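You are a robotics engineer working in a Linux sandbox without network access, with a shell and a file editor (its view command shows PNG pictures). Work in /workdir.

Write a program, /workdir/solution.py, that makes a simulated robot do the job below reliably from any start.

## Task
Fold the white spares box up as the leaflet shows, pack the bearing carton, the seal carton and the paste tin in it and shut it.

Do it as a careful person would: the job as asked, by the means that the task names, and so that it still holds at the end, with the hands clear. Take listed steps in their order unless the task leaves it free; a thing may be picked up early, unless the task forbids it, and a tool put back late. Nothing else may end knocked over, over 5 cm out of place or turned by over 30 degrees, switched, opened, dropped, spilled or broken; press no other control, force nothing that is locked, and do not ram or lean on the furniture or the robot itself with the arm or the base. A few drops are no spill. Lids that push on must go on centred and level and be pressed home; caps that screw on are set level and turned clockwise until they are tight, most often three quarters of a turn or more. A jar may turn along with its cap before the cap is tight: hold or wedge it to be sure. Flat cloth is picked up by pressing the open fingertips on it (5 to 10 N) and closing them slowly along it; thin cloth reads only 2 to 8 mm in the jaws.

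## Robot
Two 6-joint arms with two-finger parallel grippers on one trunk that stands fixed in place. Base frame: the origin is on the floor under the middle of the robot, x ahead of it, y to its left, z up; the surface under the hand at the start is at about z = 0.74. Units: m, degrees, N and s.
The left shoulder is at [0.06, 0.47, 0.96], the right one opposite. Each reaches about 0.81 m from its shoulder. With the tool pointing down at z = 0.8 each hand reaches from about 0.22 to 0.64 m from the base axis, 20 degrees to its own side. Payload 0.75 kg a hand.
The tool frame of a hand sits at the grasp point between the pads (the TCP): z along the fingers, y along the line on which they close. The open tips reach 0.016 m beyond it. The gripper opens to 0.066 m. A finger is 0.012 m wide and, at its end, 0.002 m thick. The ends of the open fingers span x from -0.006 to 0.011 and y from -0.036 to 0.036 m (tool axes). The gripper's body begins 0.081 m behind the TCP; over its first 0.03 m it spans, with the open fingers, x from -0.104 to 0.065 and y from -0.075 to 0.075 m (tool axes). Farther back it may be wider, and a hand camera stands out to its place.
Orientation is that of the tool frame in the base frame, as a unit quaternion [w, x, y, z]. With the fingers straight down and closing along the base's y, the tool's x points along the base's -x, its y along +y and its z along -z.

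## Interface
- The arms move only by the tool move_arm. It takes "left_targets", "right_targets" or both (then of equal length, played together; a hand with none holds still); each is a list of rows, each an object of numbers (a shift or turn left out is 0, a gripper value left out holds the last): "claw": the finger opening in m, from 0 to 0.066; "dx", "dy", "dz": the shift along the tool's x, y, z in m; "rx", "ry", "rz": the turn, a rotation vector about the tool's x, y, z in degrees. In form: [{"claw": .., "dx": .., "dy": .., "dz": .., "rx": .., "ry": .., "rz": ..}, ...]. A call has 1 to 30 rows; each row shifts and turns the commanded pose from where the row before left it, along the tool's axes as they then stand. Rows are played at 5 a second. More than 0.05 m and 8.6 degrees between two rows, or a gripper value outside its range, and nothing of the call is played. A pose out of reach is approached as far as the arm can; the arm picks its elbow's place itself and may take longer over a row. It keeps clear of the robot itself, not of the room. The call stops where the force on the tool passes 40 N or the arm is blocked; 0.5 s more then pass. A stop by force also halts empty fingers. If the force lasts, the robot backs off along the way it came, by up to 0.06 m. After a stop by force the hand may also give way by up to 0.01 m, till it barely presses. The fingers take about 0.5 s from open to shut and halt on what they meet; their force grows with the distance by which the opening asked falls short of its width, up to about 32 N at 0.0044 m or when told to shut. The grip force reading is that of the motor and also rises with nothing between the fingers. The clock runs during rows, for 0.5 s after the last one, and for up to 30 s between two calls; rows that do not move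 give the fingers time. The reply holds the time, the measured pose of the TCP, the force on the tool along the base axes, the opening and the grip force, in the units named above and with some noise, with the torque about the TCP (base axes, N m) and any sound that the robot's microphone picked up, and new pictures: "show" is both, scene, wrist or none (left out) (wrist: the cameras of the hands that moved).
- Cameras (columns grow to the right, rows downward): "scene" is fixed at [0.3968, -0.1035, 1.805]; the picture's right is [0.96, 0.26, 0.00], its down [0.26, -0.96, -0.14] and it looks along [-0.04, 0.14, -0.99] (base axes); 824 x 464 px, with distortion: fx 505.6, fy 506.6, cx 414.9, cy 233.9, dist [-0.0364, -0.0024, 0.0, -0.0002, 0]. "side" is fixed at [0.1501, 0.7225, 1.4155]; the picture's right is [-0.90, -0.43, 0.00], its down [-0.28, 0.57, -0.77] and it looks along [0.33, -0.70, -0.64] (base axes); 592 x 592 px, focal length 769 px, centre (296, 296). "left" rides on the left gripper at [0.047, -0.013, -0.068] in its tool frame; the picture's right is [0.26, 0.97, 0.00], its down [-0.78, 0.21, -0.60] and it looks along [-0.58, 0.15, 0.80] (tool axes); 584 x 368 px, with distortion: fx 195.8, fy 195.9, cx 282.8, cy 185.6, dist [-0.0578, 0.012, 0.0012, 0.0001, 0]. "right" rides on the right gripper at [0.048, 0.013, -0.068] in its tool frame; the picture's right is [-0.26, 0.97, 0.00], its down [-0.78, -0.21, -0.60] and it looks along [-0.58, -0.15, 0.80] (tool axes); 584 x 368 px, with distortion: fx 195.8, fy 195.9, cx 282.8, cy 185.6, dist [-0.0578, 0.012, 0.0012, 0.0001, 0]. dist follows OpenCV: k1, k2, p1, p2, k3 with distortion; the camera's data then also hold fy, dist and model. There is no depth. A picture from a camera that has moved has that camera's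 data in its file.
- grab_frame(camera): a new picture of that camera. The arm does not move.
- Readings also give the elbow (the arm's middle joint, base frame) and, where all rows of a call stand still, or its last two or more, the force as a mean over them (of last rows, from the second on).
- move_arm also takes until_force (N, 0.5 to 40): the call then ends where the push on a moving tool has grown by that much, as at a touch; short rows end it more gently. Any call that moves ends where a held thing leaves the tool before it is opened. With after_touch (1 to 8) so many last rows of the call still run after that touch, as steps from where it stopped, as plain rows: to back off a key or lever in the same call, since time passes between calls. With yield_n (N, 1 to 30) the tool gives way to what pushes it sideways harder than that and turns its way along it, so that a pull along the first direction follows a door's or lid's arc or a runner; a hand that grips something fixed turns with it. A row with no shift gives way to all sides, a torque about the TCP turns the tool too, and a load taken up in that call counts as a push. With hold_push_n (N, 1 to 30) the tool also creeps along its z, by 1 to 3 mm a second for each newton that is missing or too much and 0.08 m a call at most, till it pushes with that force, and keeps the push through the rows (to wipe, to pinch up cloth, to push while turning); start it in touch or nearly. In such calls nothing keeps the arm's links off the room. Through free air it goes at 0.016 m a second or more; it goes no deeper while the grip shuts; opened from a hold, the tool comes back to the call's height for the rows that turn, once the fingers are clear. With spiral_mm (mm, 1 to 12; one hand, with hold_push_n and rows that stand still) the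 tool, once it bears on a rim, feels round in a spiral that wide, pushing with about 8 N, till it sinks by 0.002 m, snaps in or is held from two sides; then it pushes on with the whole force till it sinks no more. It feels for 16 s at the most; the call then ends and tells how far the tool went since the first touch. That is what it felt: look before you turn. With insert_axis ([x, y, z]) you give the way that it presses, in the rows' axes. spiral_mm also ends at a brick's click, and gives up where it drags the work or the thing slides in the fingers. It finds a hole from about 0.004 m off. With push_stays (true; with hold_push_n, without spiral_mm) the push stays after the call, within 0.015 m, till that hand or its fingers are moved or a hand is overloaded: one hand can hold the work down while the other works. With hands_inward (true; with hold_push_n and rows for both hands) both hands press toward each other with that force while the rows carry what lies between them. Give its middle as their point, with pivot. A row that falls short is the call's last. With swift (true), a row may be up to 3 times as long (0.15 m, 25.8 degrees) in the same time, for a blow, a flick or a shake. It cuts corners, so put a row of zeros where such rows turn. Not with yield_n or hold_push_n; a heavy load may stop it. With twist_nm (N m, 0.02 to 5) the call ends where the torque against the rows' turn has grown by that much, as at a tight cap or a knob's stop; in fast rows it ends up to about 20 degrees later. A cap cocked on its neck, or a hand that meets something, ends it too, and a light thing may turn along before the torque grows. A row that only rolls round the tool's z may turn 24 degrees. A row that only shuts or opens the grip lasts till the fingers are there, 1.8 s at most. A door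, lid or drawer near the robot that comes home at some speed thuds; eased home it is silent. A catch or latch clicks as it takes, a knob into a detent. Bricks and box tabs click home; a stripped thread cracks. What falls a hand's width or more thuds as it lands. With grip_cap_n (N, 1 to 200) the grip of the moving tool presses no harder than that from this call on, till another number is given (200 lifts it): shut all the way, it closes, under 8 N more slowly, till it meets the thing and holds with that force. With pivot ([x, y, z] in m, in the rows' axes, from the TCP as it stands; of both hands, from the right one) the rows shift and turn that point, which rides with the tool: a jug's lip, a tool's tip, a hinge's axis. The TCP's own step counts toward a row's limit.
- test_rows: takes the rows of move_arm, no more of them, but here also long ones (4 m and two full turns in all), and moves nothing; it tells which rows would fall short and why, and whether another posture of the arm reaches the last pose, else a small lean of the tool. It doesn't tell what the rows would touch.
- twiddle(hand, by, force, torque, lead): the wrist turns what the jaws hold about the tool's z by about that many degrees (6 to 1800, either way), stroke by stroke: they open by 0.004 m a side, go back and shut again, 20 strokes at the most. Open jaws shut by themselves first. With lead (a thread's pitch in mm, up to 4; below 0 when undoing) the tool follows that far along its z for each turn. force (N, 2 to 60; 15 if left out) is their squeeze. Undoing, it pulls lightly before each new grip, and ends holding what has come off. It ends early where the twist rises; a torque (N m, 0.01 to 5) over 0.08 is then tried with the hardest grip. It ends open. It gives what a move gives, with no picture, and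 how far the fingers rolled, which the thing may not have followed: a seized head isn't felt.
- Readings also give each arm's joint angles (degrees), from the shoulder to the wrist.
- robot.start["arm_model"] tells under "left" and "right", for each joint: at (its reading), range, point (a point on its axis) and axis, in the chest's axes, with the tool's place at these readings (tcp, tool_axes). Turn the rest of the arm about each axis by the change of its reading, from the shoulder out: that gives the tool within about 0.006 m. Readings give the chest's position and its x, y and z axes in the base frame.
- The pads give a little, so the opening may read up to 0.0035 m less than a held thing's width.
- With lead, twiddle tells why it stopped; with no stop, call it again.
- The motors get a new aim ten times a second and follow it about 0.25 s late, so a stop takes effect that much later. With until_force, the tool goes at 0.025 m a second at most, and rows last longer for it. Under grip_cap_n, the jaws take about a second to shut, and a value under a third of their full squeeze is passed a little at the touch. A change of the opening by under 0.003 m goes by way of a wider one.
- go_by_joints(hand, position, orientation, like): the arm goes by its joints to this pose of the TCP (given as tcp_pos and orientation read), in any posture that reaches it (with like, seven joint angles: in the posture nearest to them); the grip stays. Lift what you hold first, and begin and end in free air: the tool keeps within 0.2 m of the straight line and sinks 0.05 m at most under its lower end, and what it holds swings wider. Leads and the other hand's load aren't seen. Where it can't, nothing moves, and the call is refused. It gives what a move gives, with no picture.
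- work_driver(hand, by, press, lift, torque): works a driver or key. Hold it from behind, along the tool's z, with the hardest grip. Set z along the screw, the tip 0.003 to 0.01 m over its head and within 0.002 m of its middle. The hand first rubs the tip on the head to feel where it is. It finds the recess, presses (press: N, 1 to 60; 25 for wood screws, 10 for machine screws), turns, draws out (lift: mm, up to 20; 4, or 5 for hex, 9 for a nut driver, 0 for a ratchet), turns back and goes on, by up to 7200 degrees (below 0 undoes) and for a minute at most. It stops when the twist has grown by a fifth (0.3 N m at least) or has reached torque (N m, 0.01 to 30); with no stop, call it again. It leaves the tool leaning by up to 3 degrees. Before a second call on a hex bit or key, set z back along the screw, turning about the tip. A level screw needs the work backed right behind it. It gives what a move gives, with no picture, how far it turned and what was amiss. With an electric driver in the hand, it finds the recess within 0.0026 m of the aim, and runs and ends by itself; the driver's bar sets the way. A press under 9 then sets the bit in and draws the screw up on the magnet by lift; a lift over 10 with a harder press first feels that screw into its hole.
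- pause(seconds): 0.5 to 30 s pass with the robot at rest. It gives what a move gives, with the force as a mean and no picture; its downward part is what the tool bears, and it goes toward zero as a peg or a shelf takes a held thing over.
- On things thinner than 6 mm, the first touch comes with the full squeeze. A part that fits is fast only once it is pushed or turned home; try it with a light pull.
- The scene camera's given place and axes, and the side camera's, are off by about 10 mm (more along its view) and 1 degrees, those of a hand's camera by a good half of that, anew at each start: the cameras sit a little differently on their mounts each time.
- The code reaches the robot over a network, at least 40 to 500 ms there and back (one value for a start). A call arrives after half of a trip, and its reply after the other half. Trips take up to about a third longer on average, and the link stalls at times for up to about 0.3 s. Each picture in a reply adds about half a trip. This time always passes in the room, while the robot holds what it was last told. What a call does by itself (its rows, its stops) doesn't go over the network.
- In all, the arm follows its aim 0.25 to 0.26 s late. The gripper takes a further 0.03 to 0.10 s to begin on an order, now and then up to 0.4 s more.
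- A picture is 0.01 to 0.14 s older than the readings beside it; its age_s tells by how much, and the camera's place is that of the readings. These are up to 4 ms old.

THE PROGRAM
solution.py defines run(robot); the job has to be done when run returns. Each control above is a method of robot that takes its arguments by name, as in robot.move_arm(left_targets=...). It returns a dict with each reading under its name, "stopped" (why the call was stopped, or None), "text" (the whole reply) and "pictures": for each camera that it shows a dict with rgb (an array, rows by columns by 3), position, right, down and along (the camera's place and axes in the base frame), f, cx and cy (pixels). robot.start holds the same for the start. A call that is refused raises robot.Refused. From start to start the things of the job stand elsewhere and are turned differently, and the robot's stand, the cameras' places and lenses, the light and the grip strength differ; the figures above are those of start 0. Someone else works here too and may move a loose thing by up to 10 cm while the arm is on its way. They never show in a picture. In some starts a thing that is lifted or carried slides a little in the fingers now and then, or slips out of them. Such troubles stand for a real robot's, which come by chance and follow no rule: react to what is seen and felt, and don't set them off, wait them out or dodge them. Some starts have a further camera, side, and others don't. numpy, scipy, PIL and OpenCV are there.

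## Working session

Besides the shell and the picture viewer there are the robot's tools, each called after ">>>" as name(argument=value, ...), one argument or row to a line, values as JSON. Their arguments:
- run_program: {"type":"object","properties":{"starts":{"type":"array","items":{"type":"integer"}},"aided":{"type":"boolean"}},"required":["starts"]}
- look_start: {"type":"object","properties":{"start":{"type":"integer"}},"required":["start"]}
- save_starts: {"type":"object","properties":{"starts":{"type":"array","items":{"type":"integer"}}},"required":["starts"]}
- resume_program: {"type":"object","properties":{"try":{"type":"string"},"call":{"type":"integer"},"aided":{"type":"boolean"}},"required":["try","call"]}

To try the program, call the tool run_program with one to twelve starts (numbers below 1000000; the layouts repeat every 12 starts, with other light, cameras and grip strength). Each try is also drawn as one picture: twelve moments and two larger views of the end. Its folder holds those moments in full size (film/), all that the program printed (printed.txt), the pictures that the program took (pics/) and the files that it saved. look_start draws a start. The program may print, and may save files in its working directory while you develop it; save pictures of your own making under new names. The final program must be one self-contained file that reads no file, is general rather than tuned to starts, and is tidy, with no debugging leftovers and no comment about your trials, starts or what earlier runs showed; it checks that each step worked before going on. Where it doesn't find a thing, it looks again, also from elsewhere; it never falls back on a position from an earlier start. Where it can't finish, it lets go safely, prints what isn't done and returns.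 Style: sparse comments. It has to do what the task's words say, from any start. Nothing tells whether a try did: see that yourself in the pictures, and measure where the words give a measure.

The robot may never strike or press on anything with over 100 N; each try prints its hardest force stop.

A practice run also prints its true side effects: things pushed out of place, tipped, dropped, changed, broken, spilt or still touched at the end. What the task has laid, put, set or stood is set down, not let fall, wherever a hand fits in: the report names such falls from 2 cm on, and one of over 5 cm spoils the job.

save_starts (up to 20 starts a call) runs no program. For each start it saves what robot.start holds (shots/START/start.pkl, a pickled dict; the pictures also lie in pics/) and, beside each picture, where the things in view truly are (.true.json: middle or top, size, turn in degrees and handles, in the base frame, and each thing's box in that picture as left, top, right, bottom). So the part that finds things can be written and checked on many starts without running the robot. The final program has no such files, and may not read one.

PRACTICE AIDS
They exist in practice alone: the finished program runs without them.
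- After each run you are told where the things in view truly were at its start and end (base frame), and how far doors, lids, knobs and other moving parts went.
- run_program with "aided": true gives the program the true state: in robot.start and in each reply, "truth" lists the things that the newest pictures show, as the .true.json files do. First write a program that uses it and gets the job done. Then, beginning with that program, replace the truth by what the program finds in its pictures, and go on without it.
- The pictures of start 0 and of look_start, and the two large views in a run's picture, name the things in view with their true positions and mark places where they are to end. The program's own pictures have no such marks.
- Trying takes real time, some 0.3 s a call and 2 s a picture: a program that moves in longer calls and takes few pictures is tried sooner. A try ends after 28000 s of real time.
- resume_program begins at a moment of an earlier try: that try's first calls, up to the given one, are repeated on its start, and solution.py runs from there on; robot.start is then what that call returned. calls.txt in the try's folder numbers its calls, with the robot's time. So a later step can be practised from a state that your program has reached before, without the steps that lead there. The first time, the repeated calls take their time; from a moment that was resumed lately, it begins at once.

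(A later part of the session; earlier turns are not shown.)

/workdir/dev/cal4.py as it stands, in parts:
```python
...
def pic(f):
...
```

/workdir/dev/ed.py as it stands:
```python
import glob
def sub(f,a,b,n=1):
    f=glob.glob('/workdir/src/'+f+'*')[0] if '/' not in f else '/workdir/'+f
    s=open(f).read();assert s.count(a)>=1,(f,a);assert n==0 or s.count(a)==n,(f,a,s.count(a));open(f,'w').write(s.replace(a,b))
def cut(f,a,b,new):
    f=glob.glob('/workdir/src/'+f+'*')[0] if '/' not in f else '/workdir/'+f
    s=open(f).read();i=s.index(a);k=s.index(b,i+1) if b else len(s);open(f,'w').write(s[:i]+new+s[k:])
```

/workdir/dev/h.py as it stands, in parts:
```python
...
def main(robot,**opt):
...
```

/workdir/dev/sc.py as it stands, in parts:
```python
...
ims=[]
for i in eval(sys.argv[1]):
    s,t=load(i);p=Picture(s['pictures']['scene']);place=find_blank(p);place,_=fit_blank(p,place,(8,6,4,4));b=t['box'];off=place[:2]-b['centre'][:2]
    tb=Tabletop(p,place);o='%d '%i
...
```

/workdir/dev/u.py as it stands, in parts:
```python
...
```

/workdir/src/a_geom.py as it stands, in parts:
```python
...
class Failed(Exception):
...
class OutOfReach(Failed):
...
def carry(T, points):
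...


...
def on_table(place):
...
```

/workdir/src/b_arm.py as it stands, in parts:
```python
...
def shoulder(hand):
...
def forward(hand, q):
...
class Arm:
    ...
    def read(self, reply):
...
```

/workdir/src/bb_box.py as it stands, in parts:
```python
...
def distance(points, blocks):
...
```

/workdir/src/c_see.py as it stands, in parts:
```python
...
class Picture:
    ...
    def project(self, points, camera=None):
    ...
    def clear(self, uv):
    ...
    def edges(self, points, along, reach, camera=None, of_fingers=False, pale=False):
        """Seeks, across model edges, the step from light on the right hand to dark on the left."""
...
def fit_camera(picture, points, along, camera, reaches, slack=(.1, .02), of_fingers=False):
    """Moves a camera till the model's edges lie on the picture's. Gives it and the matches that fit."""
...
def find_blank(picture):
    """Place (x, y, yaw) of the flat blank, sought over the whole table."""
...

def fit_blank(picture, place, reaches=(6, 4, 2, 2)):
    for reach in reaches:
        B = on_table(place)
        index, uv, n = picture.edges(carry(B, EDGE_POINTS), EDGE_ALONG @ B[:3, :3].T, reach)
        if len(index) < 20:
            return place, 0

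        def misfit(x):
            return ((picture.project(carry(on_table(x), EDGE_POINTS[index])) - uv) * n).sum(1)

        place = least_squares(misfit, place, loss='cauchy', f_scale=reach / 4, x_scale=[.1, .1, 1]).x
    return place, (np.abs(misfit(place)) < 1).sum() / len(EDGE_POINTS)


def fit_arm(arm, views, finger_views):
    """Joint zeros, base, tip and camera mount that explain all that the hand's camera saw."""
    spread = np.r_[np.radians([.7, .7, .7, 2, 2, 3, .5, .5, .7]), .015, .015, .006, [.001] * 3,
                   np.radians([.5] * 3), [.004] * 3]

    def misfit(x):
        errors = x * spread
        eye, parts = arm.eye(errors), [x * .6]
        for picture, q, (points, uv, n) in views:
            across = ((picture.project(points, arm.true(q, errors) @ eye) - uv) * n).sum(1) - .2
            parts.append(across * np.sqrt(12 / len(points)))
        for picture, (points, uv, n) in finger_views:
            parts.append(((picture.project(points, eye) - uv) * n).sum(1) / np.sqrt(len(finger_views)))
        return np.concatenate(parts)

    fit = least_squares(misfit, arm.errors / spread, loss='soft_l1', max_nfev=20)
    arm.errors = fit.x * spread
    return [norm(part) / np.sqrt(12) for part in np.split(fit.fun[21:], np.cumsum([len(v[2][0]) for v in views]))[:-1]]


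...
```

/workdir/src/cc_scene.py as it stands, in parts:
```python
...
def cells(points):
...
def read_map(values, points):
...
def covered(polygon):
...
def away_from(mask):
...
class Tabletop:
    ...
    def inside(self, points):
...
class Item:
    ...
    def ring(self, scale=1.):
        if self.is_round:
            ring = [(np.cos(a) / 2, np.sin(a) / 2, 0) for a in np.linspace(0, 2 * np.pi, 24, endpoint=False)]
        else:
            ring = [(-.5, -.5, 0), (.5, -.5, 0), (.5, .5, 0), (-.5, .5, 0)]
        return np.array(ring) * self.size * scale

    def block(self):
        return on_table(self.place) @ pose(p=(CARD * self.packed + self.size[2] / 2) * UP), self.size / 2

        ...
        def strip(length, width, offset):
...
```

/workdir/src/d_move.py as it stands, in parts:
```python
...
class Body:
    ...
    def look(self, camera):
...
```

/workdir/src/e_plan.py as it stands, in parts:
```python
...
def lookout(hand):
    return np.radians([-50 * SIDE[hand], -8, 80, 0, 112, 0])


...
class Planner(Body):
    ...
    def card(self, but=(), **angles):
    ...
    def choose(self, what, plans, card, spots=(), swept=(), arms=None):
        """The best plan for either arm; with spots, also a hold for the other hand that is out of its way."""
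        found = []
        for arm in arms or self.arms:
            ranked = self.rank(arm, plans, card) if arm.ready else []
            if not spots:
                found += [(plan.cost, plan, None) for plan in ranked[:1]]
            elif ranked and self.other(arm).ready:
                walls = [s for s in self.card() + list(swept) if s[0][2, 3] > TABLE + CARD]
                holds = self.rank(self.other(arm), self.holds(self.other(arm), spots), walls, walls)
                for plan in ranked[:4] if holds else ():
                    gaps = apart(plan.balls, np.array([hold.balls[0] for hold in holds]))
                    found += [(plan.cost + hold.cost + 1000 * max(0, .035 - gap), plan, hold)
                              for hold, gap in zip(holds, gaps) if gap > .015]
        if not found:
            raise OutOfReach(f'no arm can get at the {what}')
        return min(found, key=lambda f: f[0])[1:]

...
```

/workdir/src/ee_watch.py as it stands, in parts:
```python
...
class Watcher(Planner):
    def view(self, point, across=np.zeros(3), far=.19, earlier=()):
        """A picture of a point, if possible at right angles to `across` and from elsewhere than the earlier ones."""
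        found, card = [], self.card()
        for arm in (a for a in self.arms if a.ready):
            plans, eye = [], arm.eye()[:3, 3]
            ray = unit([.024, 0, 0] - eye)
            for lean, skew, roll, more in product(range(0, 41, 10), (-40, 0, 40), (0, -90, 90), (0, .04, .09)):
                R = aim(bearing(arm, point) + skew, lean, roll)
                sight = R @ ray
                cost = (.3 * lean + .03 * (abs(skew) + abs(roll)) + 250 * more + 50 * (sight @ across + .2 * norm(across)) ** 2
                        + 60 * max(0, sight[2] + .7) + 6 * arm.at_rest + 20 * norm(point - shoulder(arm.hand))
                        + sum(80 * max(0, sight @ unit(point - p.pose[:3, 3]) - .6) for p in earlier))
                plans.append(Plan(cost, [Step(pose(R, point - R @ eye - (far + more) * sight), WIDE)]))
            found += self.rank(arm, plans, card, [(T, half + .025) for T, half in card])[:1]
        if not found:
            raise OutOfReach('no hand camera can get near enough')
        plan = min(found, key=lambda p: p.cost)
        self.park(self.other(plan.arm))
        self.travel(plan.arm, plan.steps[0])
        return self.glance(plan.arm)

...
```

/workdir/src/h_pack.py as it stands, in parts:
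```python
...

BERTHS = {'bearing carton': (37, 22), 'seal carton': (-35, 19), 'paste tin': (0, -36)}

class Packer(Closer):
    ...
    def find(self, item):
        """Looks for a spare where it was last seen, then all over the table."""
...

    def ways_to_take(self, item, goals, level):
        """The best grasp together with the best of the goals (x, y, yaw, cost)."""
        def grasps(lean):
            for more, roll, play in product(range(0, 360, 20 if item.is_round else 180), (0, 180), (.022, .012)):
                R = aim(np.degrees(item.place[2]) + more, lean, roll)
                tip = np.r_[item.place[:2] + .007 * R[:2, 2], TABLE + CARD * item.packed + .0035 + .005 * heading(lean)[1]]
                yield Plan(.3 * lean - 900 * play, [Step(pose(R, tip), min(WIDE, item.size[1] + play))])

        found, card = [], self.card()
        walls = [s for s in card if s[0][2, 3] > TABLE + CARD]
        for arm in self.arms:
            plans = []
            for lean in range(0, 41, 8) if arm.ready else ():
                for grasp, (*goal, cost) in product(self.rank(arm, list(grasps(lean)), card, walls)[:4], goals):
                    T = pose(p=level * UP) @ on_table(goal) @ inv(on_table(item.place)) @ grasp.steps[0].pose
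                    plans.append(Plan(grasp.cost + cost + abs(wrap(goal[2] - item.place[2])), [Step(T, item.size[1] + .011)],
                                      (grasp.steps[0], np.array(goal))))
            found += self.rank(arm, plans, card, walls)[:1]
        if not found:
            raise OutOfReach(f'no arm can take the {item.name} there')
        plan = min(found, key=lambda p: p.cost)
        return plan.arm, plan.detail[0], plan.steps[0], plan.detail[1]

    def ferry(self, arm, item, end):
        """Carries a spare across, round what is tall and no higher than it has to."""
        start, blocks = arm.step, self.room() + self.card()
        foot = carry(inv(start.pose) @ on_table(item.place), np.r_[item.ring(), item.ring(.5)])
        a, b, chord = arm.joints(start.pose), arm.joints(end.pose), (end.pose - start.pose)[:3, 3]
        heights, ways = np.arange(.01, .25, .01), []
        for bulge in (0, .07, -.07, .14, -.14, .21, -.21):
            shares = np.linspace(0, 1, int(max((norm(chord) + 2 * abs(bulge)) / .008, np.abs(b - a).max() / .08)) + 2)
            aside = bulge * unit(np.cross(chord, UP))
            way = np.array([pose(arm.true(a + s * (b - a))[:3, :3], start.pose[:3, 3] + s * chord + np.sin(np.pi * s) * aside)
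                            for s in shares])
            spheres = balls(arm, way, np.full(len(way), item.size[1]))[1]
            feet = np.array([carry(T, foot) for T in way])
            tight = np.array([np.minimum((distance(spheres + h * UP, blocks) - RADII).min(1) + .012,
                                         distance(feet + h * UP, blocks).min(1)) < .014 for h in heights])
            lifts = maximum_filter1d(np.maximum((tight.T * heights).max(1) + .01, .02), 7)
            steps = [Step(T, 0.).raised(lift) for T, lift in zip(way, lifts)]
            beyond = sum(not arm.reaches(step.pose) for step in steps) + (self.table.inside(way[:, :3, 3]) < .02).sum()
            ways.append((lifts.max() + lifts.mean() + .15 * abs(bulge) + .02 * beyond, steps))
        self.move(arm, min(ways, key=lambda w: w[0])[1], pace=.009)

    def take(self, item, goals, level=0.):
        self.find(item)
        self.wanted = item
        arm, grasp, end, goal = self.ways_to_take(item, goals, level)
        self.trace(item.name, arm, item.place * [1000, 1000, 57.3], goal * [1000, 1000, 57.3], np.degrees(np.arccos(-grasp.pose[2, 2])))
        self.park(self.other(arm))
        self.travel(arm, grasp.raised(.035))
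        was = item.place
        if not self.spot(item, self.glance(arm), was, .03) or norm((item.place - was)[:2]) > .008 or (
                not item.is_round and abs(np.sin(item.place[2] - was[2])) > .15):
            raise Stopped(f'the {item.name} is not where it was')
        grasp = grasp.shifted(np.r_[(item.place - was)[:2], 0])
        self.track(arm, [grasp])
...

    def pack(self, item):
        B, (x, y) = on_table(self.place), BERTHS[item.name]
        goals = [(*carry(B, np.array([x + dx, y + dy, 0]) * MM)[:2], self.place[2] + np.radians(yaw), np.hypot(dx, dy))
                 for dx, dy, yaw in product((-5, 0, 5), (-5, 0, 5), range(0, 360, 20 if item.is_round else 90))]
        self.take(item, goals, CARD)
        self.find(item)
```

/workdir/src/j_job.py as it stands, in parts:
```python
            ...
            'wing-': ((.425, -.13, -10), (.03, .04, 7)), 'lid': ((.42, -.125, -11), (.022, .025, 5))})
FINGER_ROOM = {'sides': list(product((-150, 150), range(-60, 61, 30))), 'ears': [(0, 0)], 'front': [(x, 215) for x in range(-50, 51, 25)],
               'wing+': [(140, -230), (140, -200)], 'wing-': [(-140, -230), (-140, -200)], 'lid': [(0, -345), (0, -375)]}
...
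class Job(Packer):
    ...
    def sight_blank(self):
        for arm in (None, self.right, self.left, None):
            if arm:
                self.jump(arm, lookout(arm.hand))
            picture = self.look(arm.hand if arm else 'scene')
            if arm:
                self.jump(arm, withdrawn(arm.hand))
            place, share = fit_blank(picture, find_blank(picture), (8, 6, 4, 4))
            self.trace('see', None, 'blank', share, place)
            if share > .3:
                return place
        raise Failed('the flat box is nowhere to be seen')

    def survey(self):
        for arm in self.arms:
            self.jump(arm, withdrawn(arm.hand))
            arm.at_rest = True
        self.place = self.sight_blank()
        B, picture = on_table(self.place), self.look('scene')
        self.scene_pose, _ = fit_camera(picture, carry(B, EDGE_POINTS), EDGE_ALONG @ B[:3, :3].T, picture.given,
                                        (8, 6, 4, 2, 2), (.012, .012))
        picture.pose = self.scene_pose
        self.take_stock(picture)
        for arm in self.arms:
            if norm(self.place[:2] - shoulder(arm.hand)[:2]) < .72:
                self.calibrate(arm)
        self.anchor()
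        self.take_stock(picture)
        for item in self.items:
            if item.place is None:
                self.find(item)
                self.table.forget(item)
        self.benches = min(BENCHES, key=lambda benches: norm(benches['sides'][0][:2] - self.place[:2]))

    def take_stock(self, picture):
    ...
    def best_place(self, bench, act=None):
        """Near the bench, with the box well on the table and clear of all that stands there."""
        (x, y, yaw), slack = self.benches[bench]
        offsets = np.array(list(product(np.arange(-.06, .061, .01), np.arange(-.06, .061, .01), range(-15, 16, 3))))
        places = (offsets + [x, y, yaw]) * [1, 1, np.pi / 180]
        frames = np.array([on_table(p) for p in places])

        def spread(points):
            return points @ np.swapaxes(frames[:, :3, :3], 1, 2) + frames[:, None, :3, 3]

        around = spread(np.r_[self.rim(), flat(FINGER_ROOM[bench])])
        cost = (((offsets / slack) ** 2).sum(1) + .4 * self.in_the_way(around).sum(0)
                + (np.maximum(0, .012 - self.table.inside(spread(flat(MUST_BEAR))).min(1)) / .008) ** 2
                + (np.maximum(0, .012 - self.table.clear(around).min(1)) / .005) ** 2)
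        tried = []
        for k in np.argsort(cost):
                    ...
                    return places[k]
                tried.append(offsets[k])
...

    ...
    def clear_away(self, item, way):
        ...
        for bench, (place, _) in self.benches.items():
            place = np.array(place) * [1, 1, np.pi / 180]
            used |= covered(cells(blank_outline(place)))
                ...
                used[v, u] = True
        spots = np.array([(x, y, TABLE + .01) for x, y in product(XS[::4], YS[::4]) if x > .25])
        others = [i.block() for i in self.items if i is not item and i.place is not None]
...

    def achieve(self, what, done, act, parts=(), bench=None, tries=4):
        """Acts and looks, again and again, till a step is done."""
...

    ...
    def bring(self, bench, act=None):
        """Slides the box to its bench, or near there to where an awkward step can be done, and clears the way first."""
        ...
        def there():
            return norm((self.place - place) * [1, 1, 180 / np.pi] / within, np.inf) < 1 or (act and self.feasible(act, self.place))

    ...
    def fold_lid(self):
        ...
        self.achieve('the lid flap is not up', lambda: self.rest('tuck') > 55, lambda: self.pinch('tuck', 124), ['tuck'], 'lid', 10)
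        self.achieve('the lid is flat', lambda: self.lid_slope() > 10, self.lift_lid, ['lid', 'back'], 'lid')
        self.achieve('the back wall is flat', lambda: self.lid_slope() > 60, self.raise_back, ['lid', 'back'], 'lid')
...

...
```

```bash
cd /workdir && dev/py - <<'E'
from ed import *
cut('c_s',"def fit_blank(","def fit_arm(",'''def fit_blank(picture, place):
    for reach in (8, 6, 4, 4):
        B = on_table(place)
        index, uv, n = picture.edges(carry(B, EDGE_POINTS), EDGE_ALONG @ B[:3, :3].T, reach)
        if len(index) < 20:
            break

        def misfit(x):
            return ((picture.project(carry(on_table(x), EDGE_POINTS[index])) - uv) * n).sum(1)

        place = least_squares(misfit, place, loss='cauchy', f_scale=reach / 4, x_scale=[.1, .1, 1]).x
    return place


def align(picture, place):
    """Moves the picture's camera till it sees the blank at this place; gives the share of the outline that matches."""
    B = on_table(place)
    picture.pose, (points, _, _) = fit_camera(picture, carry(B, EDGE_POINTS), EDGE_ALONG @ B[:3, :3].T, picture.given,
                                              (8, 6, 4, 2, 2), (.012, .012))
    return len(points) / len(EDGE_POINTS)


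''')
cut('j_',"            place, share = fit_blank(","        raise Failed('the flat box",'''            place = fit_blank(picture, find_blank(picture))
            self.trace('see', None, 'blank', align(picture, place), place)
            if align(picture, place) > .4:
                return place
''')
cut('j_',"        self.place = self.sight_blank()","        self.take_stock(picture)",'''        self.place, picture = self.sight_blank(), self.look('scene')
        if align(picture, self.place) < .3:
            raise Failed('the scene camera does not show the box')
        self.scene_pose = picture.pose
''')
sub('dev/sc.py',"place,_=fit_blank(p,place,(8,6,4,4))","place=fit_blank(p,place)")
sub('dev/cal4.py',"place,_=fit_blank(p,place,(8,6,4,4))","place=fit_blank(p,place)")
E
dev/py - <<'E'
from cal4 import *
for i in range(12,24):
    p=pic('/workdir/runs/044_start%d/pics/003_scene.png'%i);print('%.2f'%align(p,fit_blank(p,find_blank(p))),end=' ')
for h in SIDE: print(forward(h,lookout(h))[:3,2:].T.round(2).tolist())
E
time dev/py dev/dry.py 044_start14 | tail -5 | cut -c1-200
```

```text
0.88 1.00 0.98 0.99 0.89 0.96 0.95 0.99 0.90 1.00 0.97 0.89 [[-0.04, 0.05, -1.0], [0.25, 0.25, 1.16]]
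[[-0.04, -0.05, -1.0], [0.25, -0.25, 1.16]]Traceback (most recent call last):
  File "/workdir/dev/dry.py", line 53, in <module>
    N=int(sys.argv[1].split('start')[1].split('/')[0]);j0=load_job(sys.argv[1])
                                                          ~~~~~~~~^^^^^^^^^^^^^
  File "/workdir/dev/h.py", line 141, in load_job
    f=sorted(glob.glob('/workdir/runs/%s*/ck/*%s.ck'%tuple((path+'/').split('/')[:2])))[-1]
      ~~~~~~~~~~~~~~~~~~~~~~~~~~~~~~~~~~~~~~~~~~~~~~~~~~~~~~~~~~~~~~~~~~~~~~~~~~~~~~~~~^^^^
IndexError: list index out of range

real	0m0.764s
user	0m0.720s
sys	0m0.044s
```

```bash
cd /workdir && ls runs/045_start*/ck | head -60 | tr '\n' ' '; sed -i 's/-50 \* SIDE\[hand\], -8, 80, 0, 112, 0/-45 * SIDE[hand], 5, 74, 0, 101, 0/' src/e_plan.py; time dev/py dev/dry.py 045_start14/0077 | tail -4 | cut -c1-200;  time dev/py dev/dry.py 045_start20/0025 | grep -v LIMIT | tail -4 | cut -c1-200
```

```text
runs/045_start12/ck: 0070.ck 0090.ck 0110.ck 0129.ck 0146.ck 0176.ck 0196.ck 0214.ck 0243.ck 0272.ck 0287.ck 0312.ck 0336.ck 0363.ck 0388.ck 0413.ck 0433.ck 0449.ck 0504.ck 0524.ck 0542.ck 0561.ck 0580.ck 0595.ck 0616.ck 0634.ck 0653.ck 0672.ck 0691.ck 0706.ck 0726.ck 0744.ck 0762.ck 0789.ck 0817.ck 0861.ck 0888.ck 0923.ck 0983.ck  runs/045_start13/ck: 0075.ck 0095.ck 0113.ck 0131.ck 0149.ck 0167.ck 0185.ck 0203.ck 0222.ck  runs/045_start14/ck: 0077.ck 0098.ck 0117.ck 0136.ck 0156.ck 0173.ck 0204.ck 673 bearing carton L 388,270,165 441,-1,273 16: => 405,-25,3 
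## close t=1425 
698 lid R -1 0,0,1: => 405,-25,3 
DONE n=750 t=1507 real=49 cpu=49 Sn88 Sf88 Efn93 Eff93 Ebn93 Ebf93 F90 T90 I90 B90 L90 Wn95 Wf95 K88
795 TROUBLE the seal carton is not packed (no arm can take the seal carton there) 0.00 ; => 425,-120,-10 
805 TROUBLE the seal carton is not packed (no arm can take the seal carton there) 0.00 ; => 425,-120,-10 
815 TROUBLE the seal carton is not packed (no arm can take the seal carton there) 0.00 ; => 425,-120,-10 
FAILED pack_all: the seal carton is not packed (no arm can take the seal carton there) n=822 t=1608 real=54 cpu=54 Sn88 Sf88 Efn93 Eff93 Ebn93 Ebf93 F90 T90 I90 B40 L37 Wn95 Wf95 K70
real	0m49.727s
user	0m47.874s
sys	0m1.795s

real	0m55.024s
user	0m52.620s
sys	0m2.354s
```

```bash
cd /workdir && dev/py dev/dry.py 045_start20/0025 | cut -c1-150 | grep -v '^LIMIT' | tail -32 | head -24;  dev/py dev/dry.py 045_start23/$(ls runs/045_start23/ck | head -1 | cut -c1-4) | grep -v '^LIMIT' | tail -12| cut -c1-150
```

```text
222 front ear+ R 50,4,1 82 -65,165,46,-60,135: => 380,-160,-26 => 380,-160,-26 
254 front ear- R 50,4,-1 169 -65,165,46,-60,-135: => 380,-160,-26 => 380,-160,-26 
286 back ear+ R 0,0,1 169 -40,110,22,-30,0: => 380,-160,-26 => 380,-160,-26 
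318 back ear- R 0,0,-1 82 -40,110,22,-30,0: => 380,-160,-26 
## fold_front t=699 
344 inner L 0,-30,1 8 26,57,34: => 380,-160,-26 
364 front L 35,-20,1 30,-20,22,60,-135 70,-35,17,90: 
380 top R 80: => 380,-160,-26 
## fold_lid t=835 
416 wing+ R 10,-10,-1 8 33,47,43: => 380,-160,-26 
438 wing+ R 10,-10,-1 22 47,42,93: => 380,-160,-26 
458 wing+ R 10,-10,-1 28 47,21,131: => 380,-160,-26 
479 wing+ R 10,-10,-1 44 40,7,172: => 380,-160,-26 
500 slide R 0,0,1 425,-120,-10: => 425,-120,-10 
515 wing- R -10,10,-1 8 33,47,43: => 425,-120,-10 
535 wing- R -10,10,1 22 47,42,93: => 425,-120,-10 
555 wing- R -10,10,1 28 40,24,124: => 425,-120,-10 
576 wing- R -10,0,1 44 26,9,172: => 425,-120,-10 
598 tuck R 0,0,-1 8 33,47,43: => 425,-120,-10 
618 tuck R 0,0,-1 22 47,43,92: => 425,-120,-10 
638 tuck R 0,0,-1 28 47,26,124: => 425,-120,-10 
658 lid R -1,46,1 -20,5,35,0,-135: => 425,-120,-10 
682 lid R 0,10,1 -20,5,35,0,90: => 425,-120,-10 => 425,-120,-10 
## pack_all t=1471 
577 tuck R 0,0,-1 8 33,47,43: => 425,-130,-10 
597 tuck R 0,0,-1 22 47,43,92: => 425,-130,-10 
617 tuck R 0,0,-1 28 47,26,124: => 425,-130,-10 
637 lid R 1,38,1 -20,5,35,0,-135: => 425,-130,-10 
661 lid R 0,0,-1 -20,5,35,0,90: => 425,-130,-10 => 425,-130,-10 
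## pack_all t=1450 
713 paste tin R 642,-170,0 419,-165,290 32: => 425,-130,-10 
740 seal carton R 336,-646,212 388,-109,170 0: => 425,-130,-10 
769 bearing carton R 400,-566,236 464,-120,170 0: => 425,-130,-10 
## close t=1633 
798 lid R -1 0,0,1: => 425,-130,-10 
DONE n=849 t=1714 real=48 cpu=48 Sn88 Sf88 Efn93 Eff93 Ebn93 Ebf93 F90 T90 I90 B90 L90 Wn95 Wf95 K88
```

View /workdir/runs/044_start20/pics/003_scene.png

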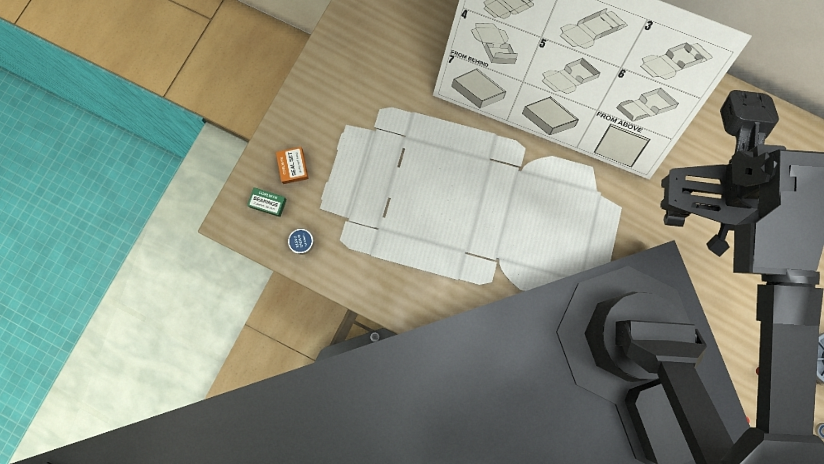

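```bash
cd /workdir && dev/py - <<'E'
from ed import *
sub('h_p',"BERTHS = {'bearing carton': (37, 22), 'seal carton': (-35, 19), 'paste tin': (0, -36)}","BERTHS = np.array([(0, -36, 0), (-35, 19, 0), (37, 21, 0)]) * MM")
cut('h_p',"    def pack(self",None,'''    def put_aside(self, item, used, handy):
        """Sets a spare down on the bare table, off the used part and, if it can, this near to a shoulder."""
        spots = np.array([(x, y, TABLE + .01) for x, y in product(XS[::4], YS[::4]) if x > .25])
        others = [i.block() for i in self.items if i is not item and i.place is not None]
        room = np.min([read_map(away_from(used), spots) - .045, self.table.inside(spots) - .04,
                       self.table.clear(spots) - .04, distance(spots, others + self.table.boards) - .045], 0)
        reach = np.min([norm(spots[:, :2] - shoulder(arm.hand)[:2], axis=1) for arm in self.arms if arm.ready], 0)
        cost = 30 * norm(spots[:, :2] - item.place[:2], axis=1) + 600 * np.maximum(0, .025 - room) + 200 * np.maximum(0, reach - handy)
        best = [k for k in np.argsort(cost) if room[k] > 0][:60]
        self.take(item, [(*spots[k, :2], item.place[2] + yaw, cost[k]) for k in best for yaw in np.radians(range(0, 360, 30))])
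        self.find(item)

    def pack(self, item):
        others = [i.block() for i in self.items if i is not item and i.packed]
        berths = carry(on_table(self.place), BERTHS)
        goals = [(x + u, y + v, self.place[2] + np.radians(yaw), np.hypot(u, v) / MM + 25 * k)
                 for k, (x, y, z) in enumerate(berths) for u, v in product((-.005, 0, .005), repeat=2)
                 for yaw in range(0, 360, 30 if item.is_round else 90)]
        try:
            self.take(item, [g for g in goals if distance(carry(on_table(g), item.foot()) + .01 * UP, others).min() > .004], CARD)
        except OutOfReach:
            return self.put_aside(item, covered(cells(carry(on_table(self.place), FOLDED))), .45)
        self.find(item)


''')
sub('h_p',"* MM\n\n\nclass","* MM\nFOLDED = np.array([(-90, -200, 0), (90, -200, 0), (90, 90, 0), (-90, 90, 0)]) * MM\n\n\nclass")
sub('h_p',"np.r_[item.ring(), item.ring(.5)]","item.foot()")
sub('cc_',"    def block(self):","""    def foot(self):
        return np.concatenate([self.ring([x, y, 0]) for x, y in product((0, .5, 1), repeat=2)])

    def block(self):""")
sub('cc_',"2 * np.pi, 24,","2 * np.pi, 20,")
cut('j_',"        spots = np.array([(x, y, TABLE","    def achieve(","        self.put_aside(item, used, .54)\n\n")
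E
dev/py dev/dry.py 045_start20/0025 | cut -c1-150 | grep -v '^LIMIT' | grep -E 'carton|tin|DONE|FAIL'
cat > solution.py <<'E'
import sys; sys.path.insert(0,'/workdir/dev')
import h
def run(robot): h.main(robot,cheat='rescue',full=False)
E
cat > dev/build.py <<'E'
"""build.py [out] : src -> one file"""
import glob,re,sys
s='\n\n\n'.join(open(f).read().strip('\n') for f in sorted(glob.glob('/workdir/src/*.py')))+'\n'
s=re.sub(r'^ *self\.trace\(.*\n','',s,flags=re.M)
compile(s,'s','exec');open(sys.argv[1] if sys.argv[1:] else '/workdir/solution.py','w').write(s);print(s.count('\n'),'lines',max(map(len,s.split('\n'))))
E
python3 dev/build.py /tmp/s.py; python3 -m pyflakes /tmp/s.py 2>&1 | head
```

```text
3 bearing carton R 457,14,236 624,-230,536 24: => 385,-271,-33 
32 seal carton R 509,-47,-6 624,-150,24 32: => 385,-271,-33 
57 paste tin R 372,-24,0 704,-198,270 40: => 385,-271,-33 
736 paste tin R 704,-198,270 419,-150,200 40: => 425,-120,-10 
769 TROUBLE the seal carton is not packed (no arm can take the seal carton there) 0.00 ; => 425,-120,-10 
782 TROUBLE the seal carton is not packed (no arm can take the seal carton there) 0.00 ; => 425,-120,-10 
795 TROUBLE the seal carton is not packed (no arm can take the seal carton there) 0.00 ; => 425,-120,-10 
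808 TROUBLE the seal carton is not packed (no arm can take the seal carton there) 0.00 ; => 425,-120,-10 
821 TROUBLE the seal carton is not packed (no arm can take the seal carton there) 0.00 ; => 425,-120,-10 
834 TROUBLE the seal carton is not packed (no arm can take the seal carton there) 0.00 ; => 425,-120,-10 
FAILED pack_all: the seal carton is not packed (no arm can take the seal carton there) n=841 t=1639 real=57 cpu=57 Sn88 Sf88 Efn93 Eff93 Ebn93 Ebf93 F
2095 lines 162
python3.13: No module named pyflakes
```

```bash
cd /workdir && dev/py - <<'E'
from ed import *
cut('h_p',"    def put_aside(self",None,'''    def put_aside(self, item, used, box, handy):
        """Sets a spare down off the used part of the table; if it can, this near to a shoulder and not behind the box's lid."""
        def reach(arm):
            way, lid = (spots - shoulder(arm.hand))[:, :2], (carry(on_table(box), [0, -.14, 0]) - shoulder(arm.hand))[:2]
            return norm(way, axis=1) + .15 * (norm(way * np.minimum(1, dot(way, lid) / dot(way, way)) - lid, axis=1) < .13)

        spots = np.array([(x, y, TABLE + .01) for x, y in product(XS[::4], YS[::4]) if x > .25])
        others = [i.block() for i in self.items if i is not item and i.place is not None]
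        room = np.min([read_map(away_from(used), spots) - .045, self.table.inside(spots) - .04,
                       self.table.clear(spots) - .04, distance(spots, others + self.table.boards) - .045], 0)
        cost = (30 * norm(spots[:, :2] - item.place[:2], axis=1) + 600 * np.maximum(0, .025 - room)
                + 200 * np.maximum(0, np.min([reach(arm) for arm in self.arms if arm.ready], 0) - handy))
        best = [k for k in np.argsort(cost) if room[k] > 0][:60]
        self.take(item, [(*spots[k, :2], item.place[2] + yaw, cost[k]) for k in best for yaw in np.radians(range(0, 360, 30))])
        self.find(item)

    def fetch(self, item):
        self.put_aside(item, covered(cells(carry(on_table(self.place), TRAY_AND_LID))), self.place, .45)

    def berths(self, item):
        others = [i.block() for i in self.items if i is not item and i.packed]
        goals = [(x + u, y + v, self.place[2] + np.radians(yaw), np.hypot(u, v) / MM + 25 * k)
                 for k, (x, y, _) in enumerate(carry(on_table(self.place), BERTHS)) for u, v in product((-.005, 0, .005), repeat=2)
                 for yaw in range(0, 360, 30 if item.is_round else 90)]
        return [goal for goal in goals if distance(carry(on_table(goal), item.foot()) + .01 * UP, others).min() > .004]

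    def handy(self, item):
        """Whether a spare can be packed once the lid stands up."""
        was, self.angles, self.wanted = self.angles, {**self.angles, 'back': 40, 'lid': 40}, item
        try:
            return item.place is not None and self.ways_to_take(item, self.berths(item), CARD)
        except OutOfReach:
            return False
        finally:
            self.angles, self.wanted = was, None

    def pack(self, item):
        try:
            self.take(item, self.berths(item), CARD)
        except OutOfReach:
            return self.fetch(item)
        self.find(item)


''')
sub('h_p',"FOLDED = np.array([(-90, -200, 0), (90, -200, 0), (90, 90, 0), (-90, 90, 0)]) * MM","TRAY_AND_LID = np.array([(-90, -370, 0), (90, -370, 0), (90, 100, 0), (-90, 100, 0)]) * MM")
sub('h_p',"        self.wanted = item\n        arm, grasp, end, goal = self.ways_to_take(item, goals, level)","        arm, grasp, end, goal = self.ways_to_take(item, goals, level)\n        self.wanted = item")
sub('h_p',"        found, card = [], self.card()\n","        found, card, self.wanted = [], self.card(**angles), item\n")
sub('h_p',"def ways_to_take(self, item, goals, level):","def ways_to_take(self, item, goals, level, **angles):")
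sub('h_p',"        if not found:\n            raise OutOfReach(f'no arm can take","        self.wanted = None\n        if not found:\n            raise OutOfReach(f'no arm can take")
cut('h_p',"        was, self.angles, self.wanted","    def pack(",'''        try:
            return item.place is not None and self.ways_to_take(item, self.berths(item), CARD, back=40, lid=40)
        except OutOfReach:
            return False

''')
sub('j_',"self.put_aside(item, used, .54)","self.put_aside(item, used, self.benches['lid'][0] * RADIANS, .54)")
sub('j_',"np.array(place) * [1, 1, np.pi / 180]","place * RADIANS")
sub('j_',"* [1, 1, np.pi / 180]","* RADIANS")
sub('j_',"* [1, 1, 180 / np.pi] / within","/ RADIANS / within")
sub('j_',"FINGER_ROOM = {","RADIANS = np.array([1, 1, np.pi / 180])\nFINGER_ROOM = {")
sub('j_',"        self.achieve('the lid is flat'","""        self.bring('lid')
        for item in self.items:
            self.achieve(f'the {item.name} is out of reach', lambda: self.handy(item), lambda: self.fetch(item))
        self.achieve('the lid is flat'""")
E
(dev/py dev/dry.py 045_start20/0025 & dev/py dev/dry.py 045_start23/$(ls runs/045_start23/ck | head -1 | cut -c1-4) > /tmp/d2; wait; cat /tmp/d2) | cut -c1-150 | grep -v '^LIMIT' | grep -E 'carton|tin|DONE|FAIL|CRASH|rror'
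```

```text
3 bearing carton R 457,14,236 624,-230,536 24: => 385,-271,-33 
32 seal carton R 509,-47,-6 624,-150,24 32: => 385,-271,-33 
57 paste tin R 372,-24,0 704,-198,270 40: => 385,-271,-33 
661 seal carton R 624,-150,24 272,-550,234 32: => 425,-120,-10 
763 paste tin R 704,-198,270 419,-150,200 40: => 425,-120,-10 
793 seal carton R 272,-550,234 394,-95,-10 16: => 425,-120,-10 
824 bearing carton R 624,-230,536 465,-106,170 16: => 425,-120,-10 
DONE n=901 t=1789 real=70 cpu=70 Sn88 Sf88 Efn93 Eff93 Ebn93 Ebf93 F90 T90 I90 B90 L90 Wn95 Wf95 K88
4 bearing carton R 511,12,206 400,-566,236 32: => 416,-276,-46 
34 seal carton R 378,-60,212 336,-646,212 0: => 416,-276,-46 
713 paste tin R 642,-170,0 419,-165,290 32: => 425,-130,-10 
740 seal carton R 336,-646,212 394,-105,170 0: => 425,-130,-10 
769 bearing carton R 400,-566,236 465,-121,170 0: => 425,-130,-10 
DONE n=849 t=1714 real=67 cpu=67 Sn88 Sf88 Efn93 Eff93 Ebn93 Ebf93 F90 T90 I90 B90 L90 Wn95 Wf95 K88
```

>>> run_program(
  starts=[12,13,14,15,16,17,18,19,20,21,22,23],
  aided=true,
)

```text
start 12: the program ran to its end; ended at 1952 s after 1031 calls; force stops 0; side effects: none; picture: runs/048_start12/film.png
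truly, at the start (base frame, m): white spares box middle [0.364, -0.027, 0.741], turned 179.0 degrees; bearing carton middle [0.414, 0.277, 0.749], turned -27.0 degrees; white spares box inside top [0.364, -0.029, 0.743], turned 179.0 degrees; seal carton middle [0.561, 0.343, 0.749], turned -151.0 degrees; paste tin middle [0.335, 0.239, 0.749], turned -33.0 degrees; white spares box front wall middle [0.366, 0.08, 0.741], turned to -0.0 degrees (shut 90.0, open 0.0); white spares box right side middle [0.252, -0.025, 0.741], turned to 0.0 degrees (shut 90.0, open 0.0); white spares box wall top middle [0.367, 0.109, 0.741], turned to -0.0 degrees (shut 90.0, open 0.0); white spares box left side middle [0.476, -0.029, 0.741], turned to 0.0 degrees (shut 90.0, open 0.0); white spares box back wall middle [0.362, -0.134, 0.741], turned to -0.0 degrees (shut 90.0, open 0.0); white spares box right front ear middle [0.254, 0.083, 0.741], turned to -0.0 degrees (shut 90.0, open 0.0); white spares box inner wall middle [0.368, 0.138, 0.741], turned to -0.0 degrees (shut 90.0, open 0.0); white spares box left front ear middle [0.478, 0.078, 0.741], turned to -0.0 degrees (shut 90.0, open 0.0); white spares box right back ear middle [0.25, -0.131, 0.741], turned to 0.0 degrees (shut 90.0, open 0.0); white spares box left back ear middle [0.474, -0.136, 0.741], turned to 0.0 degrees (shut 90.0, open 0.0); white spares box lid middle [0.36, -0.236, 0.741], turned to 0.0 degrees (shut 90.0, open 0.0)
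truly, at the end (base frame, m): white spares box middle [0.404, 0.012, 0.741], turned -178.0 degrees; bearing carton middle [0.443, 0.034, 0.752], turned -179.0 degrees; white spares box inside top [0.404, 0.01, 0.743], turned -178.0 degrees; seal carton middle [0.361, 0.026, 0.752], turned -178.0 degrees; paste tin middle [0.404, -0.023, 0.752], turned -121.0 degrees; push cap middle [0.35, -0.555, 0.746], turned -90.0 degrees; push cap middle [0.44, -0.555, 0.746], turned -90.0 degrees; axle nut middle [0.395, -0.615, 0.747], turned -90.0 degrees; bumper roller middle [0.305, -0.63, 0.749], turned -90.0 degrees; sealed bearing middle [0.395, -0.69, 0.744], turned -90.0 degrees; drive wheel middle [0.51, -0.65, 0.761], turned -90.0 degrees; axle spacer middle [0.305, -0.705, 0.744], turned -90.0 degrees; white spares box wall top middle [0.402, 0.09, 0.793], turned to 80.5 degrees (shut 90.0, open 0.0); white spares box right front ear middle [0.345, 0.089, 0.767], turned to 89.6 degrees (shut 90.0, open 0.0); white spares box front wall middle [0.402, 0.094, 0.767], turned to 89.5 degrees (shut 90.0, open 0.0); white spares box inner wall middle [0.402, 0.087, 0.768], turned to 98.6 degrees (shut 90.0, open 0.0)
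truly, parts that move: white spares box front wall turns from 90 (shut) to 0 (open) degrees: -0 at the start, -5.4 to 90.5 on the way, 89.5 at the end; white spares box right side turns from 90 (shut) to 0 (open) degrees: 0 at the start, 0 to 161.9 on the way, 90.5 at the end; white spares box wall top turns from 90 (shut) to 0 (open) degrees: -0 at the start, -0.4 to 95.5 on the way, 80.5 at the end; white spares box left side turns from 90 (shut) to 0 (open) degrees: 0 at the start, 0 to 161.4 on the way, 89.5 at the end; white spares box back wall turns from 90 (shut) to 0 (open) degrees: -0 at the start, -0.8 to 90.6 on the way, 87.6 at the end; white spares box right front ear turns from 90 (shut) to 0 (open) degrees: -0 at the start, -78.9 to 164.9 on the way, 89.6 at the end; white spares box inner wall turns from 90 (shut) to 0 (open) degrees: -0 at the start, -0 to 109.2 on the way, 98.6 at the end; white spares box left front ear turns from 90 (shut) to 0 (open) degrees: -0 at the start, -78.9 to 164.5 on the way, 89.6 at the end
DONE n=1031 t=1951 real=1781 cpu=125 Sn90 Sf90 Efn90 Eff90 Ebn90 Ebf90 F90 T80 I99 B88 L94 Wn90 Wf91 K86

start 13: the program ran to its end; ended at 463 s after 278 calls; force stops 0; side effects: none; picture: runs/048_start13/film.png
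truly, at the start (base frame, m): white spares box middle [0.471, -0.048, 0.741], turned 180.0 degrees; bearing carton middle [0.398, 0.26, 0.749], turned -40.0 degrees; white spares box inside top [0.471, -0.05, 0.743], turned 180.0 degrees; seal carton middle [0.528, 0.232, 0.749], turned -94.0 degrees; paste tin middle [0.629, 0.236, 0.749], turned 45.0 degrees; white spares box right side middle [0.359, -0.047, 0.741], turned to 0.0 degrees (shut 90.0, open 0.0); white spares box inner wall middle [0.472, 0.116, 0.741], turned to -0.0 degrees (shut 90.0, open 0.0); white spares box right front ear middle [0.36, 0.06, 0.741], turned to -0.0 degrees (shut 90.0, open 0.0); white spares box right back ear middle [0.358, -0.154, 0.741], turned to 0.0 degrees (shut 90.0, open 0.0); white spares box wall top middle [0.472, 0.088, 0.741], turned to -0.0 degrees (shut 90.0, open 0.0); white spares box front wall middle [0.472, 0.059, 0.741], turned to -0.0 degrees (shut 90.0, open 0.0); white spares box right lid wing middle [0.368, -0.26, 0.741], turned to 0.0 degrees (shut 90.0, open 0.0); white spares box back wall middle [0.47, -0.155, 0.741], turned to -0.0 degrees (shut 90.0, open 0.0); white spares box left front ear middle [0.584, 0.059, 0.741], turned to -0.0 degrees (shut 90.0, open 0.0); white spares box lid middle [0.469, -0.257, 0.741], turned to 0.0 degrees (shut 90.0, open 0.0); white spares box left side middle [0.583, -0.049, 0.741], turned to 0.0 degrees (shut 90.0, open 0.0)
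truly, at the end (base frame, m): white spares box middle [0.535, -0.04, 0.741], turned 179.0 degrees; bearing carton middle [0.398, 0.26, 0.749], turned -40.0 degrees; white spares box inside top [0.535, -0.041, 0.743], turned 179.0 degrees; seal carton middle [0.528, 0.232, 0.749], turned -94.0 degrees; paste tin middle [0.629, 0.236, 0.749], turned 45.0 degrees; push cap middle [0.4, -0.555, 0.746], turned -90.0 degrees; bumper roller middle [0.355, -0.63, 0.749], turned -90.0 degrees; push cap middle [0.49, -0.555, 0.746], turned -90.0 degrees; axle nut middle [0.445, -0.615, 0.747], turned -90.0 degrees; white spares box right lid wing middle [0.431, -0.251, 0.742], turned to 0.0 degrees (shut 90.0, open 0.0); white spares box lid flap middle [0.532, -0.346, 0.742], turned to 0.0 degrees (shut 90.0, open 0.0); axle spacer middle [0.355, -0.705, 0.744], turned -90.0 degrees; sealed bearing middle [0.445, -0.69, 0.744], turned -90.0 degrees; white spares box lid middle [0.533, -0.249, 0.742], turned to 0.0 degrees (shut 90.0, open 0.0); drive wheel middle [0.56, -0.65, 0.761], turned -90.0 degrees; white spares box right back ear middle [0.425, -0.145, 0.753], turned to 0.1 degrees (shut 90.0, open 0.0)
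truly, parts that move: white spares box right side turns from 90 (shut) to 0 (open) degrees: 0 at the start, 0 to 67.2 on the way, 27.3 at the end; white spares box inner wall turns from 90 (shut) to 0 (open) degrees: -0 at the start, -0.1 to -0 on the way, -0.1 at the end; white spares box right front ear turns from 90 (shut) to 0 (open) degrees: -0 at the start, -0 to -0 on the way, -0 at the end; white spares box right back ear turns from 90 (shut) to 0 (open) degrees: 0 at the start, 0 to 0.1 on the way, 0.1 at the end; white spares box wall top turns from 90 (shut) to 0 (open) degrees: -0 at the start, -0.1 to -0 on the way, -0.1 at the end; white spares box front wall turns from 90 (shut) to 0 (open) degrees: -0 at the start, -0 to 0.6 on the way, 0.4 at the end; white spares box right lid wing turns from 90 (shut) to 0 (open) degrees: 0 at the start, 0 to 0 on the way, 0 at the end; white spares box back wall turns from 90 (shut) to 0 (open) degrees: -0 at the start, -0 to 0.4 on the way, 0 at the end
FAILED fold_sides: no side is up n=278 t=462 real=453 cpu=27 Sn27

start 14: the program ran to its end; ended at 1946 s after 941 calls; force stops 1, the hardest at 40 N; side effects: none; picture: runs/048_start14/film.png
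truly, at the start (base frame, m): white spares box middle [0.374, -0.029, 0.741], turned -174.0 degrees; bearing carton middle [0.389, 0.273, 0.749], turned 165.0 degrees; white spares box inside top [0.374, -0.031, 0.743], turned -174.0 degrees; seal carton middle [0.638, 0.282, 0.749], turned 22.0 degrees; paste tin middle [0.286, 0.217, 0.749], turned -175.0 degrees; white spares box right side middle [0.262, -0.04, 0.741], turned to 0.0 degrees (shut 90.0, open 0.0); white spares box right back ear middle [0.273, -0.147, 0.741], turned to 0.0 degrees (shut 90.0, open 0.0); white spares box right front ear middle [0.252, 0.067, 0.741], turned to -0.0 degrees (shut 90.0, open 0.0); white spares box back wall middle [0.385, -0.136, 0.741], turned to -0.0 degrees (shut 90.0, open 0.0); white spares box front wall middle [0.363, 0.077, 0.741], turned to -0.0 degrees (shut 90.0, open 0.0); white spares box wall top middle [0.36, 0.106, 0.741], turned to -0.0 degrees (shut 90.0, open 0.0); white spares box inner wall middle [0.358, 0.135, 0.741], turned to -0.0 degrees (shut 90.0, open 0.0); white spares box left side middle [0.485, -0.018, 0.741], turned to 0.0 degrees (shut 90.0, open 0.0); white spares box right lid wing middle [0.294, -0.251, 0.741], turned to 0.0 degrees (shut 90.0, open 0.0); white spares box lid middle [0.395, -0.238, 0.741], turned to 0.0 degrees (shut 90.0, open 0.0); white spares box left back ear middle [0.496, -0.124, 0.741], turned to 0.0 degrees (shut 90.0, open 0.0)
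truly, at the end (base frame, m): white spares box middle [0.413, 0.012, 0.741], turned -177.0 degrees; bearing carton middle [0.389, 0.273, 0.749], turned 165.0 degrees; white spares box inside top [0.413, 0.01, 0.743], turned -177.0 degrees; seal carton middle [0.638, 0.282, 0.749], turned 22.0 degrees; paste tin middle [0.286, 0.217, 0.749], turned -175.0 degrees; bumper roller middle [0.305, -0.63, 0.749], turned -90.0 degrees; push cap middle [0.35, -0.555, 0.746], turned -90.0 degrees; axle spacer middle [0.305, -0.705, 0.744], turned -90.0 degrees; axle nut middle [0.395, -0.615, 0.747], turned -90.0 degrees; push cap middle [0.44, -0.555, 0.746], turned -90.0 degrees; sealed bearing middle [0.395, -0.69, 0.744], turned -90.0 degrees; small idler gear middle [0.315, -0.795, 0.746], turned -90.0 degrees
truly, parts that move: white spares box right side turns from 90 (shut) to 0 (open) degrees: 0 at the start, 0 to 161.8 on the way, 89.8 at the end; white spares box right back ear turns from 90 (shut) to 0 (open) degrees: 0 at the start, -78.9 to 166.2 on the way, 91.6 at the end; white spares box right front ear turns from 90 (shut) to 0 (open) degrees: -0 at the start, -78.9 to 164.7 on the way, 89.6 at the end; white spares box back wall turns from 90 (shut) to 0 (open) degrees: -0 at the start, -1.3 to 89.7 on the way, 43 at the end; white spares box front wall turns from 90 (shut) to 0 (open) degrees: -0 at the start, -5.4 to 90.6 on the way, 89.4 at the end; white spares box wall top turns from 90 (shut) to 0 (open) degrees: -0 at the start, -0.4 to 89.4 on the way, 87.2 at the end; white spares box inner wall turns from 90 (shut) to 0 (open) degrees: -0 at the start, -0 to 135.7 on the way, 91.9 at the end; white spares box left side turns from 90 (shut) to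 0 (open) degrees: 0 at the start, 0 to 160.9 on the way, 89.1 at the end
FAILED fold_lid: the box cannot be made out n=941 t=1945 real=1754 cpu=124 Sn90 Sf89 Efn90 Eff90 Ebn92 Ebf90 F89 T87 I92 B43 L35 Wn94 Wf90 K65

start 15: the program ran to its end; ended at 1288 s after 665 calls; force stops 0; side effects: none; picture: runs/048_start15/film.png
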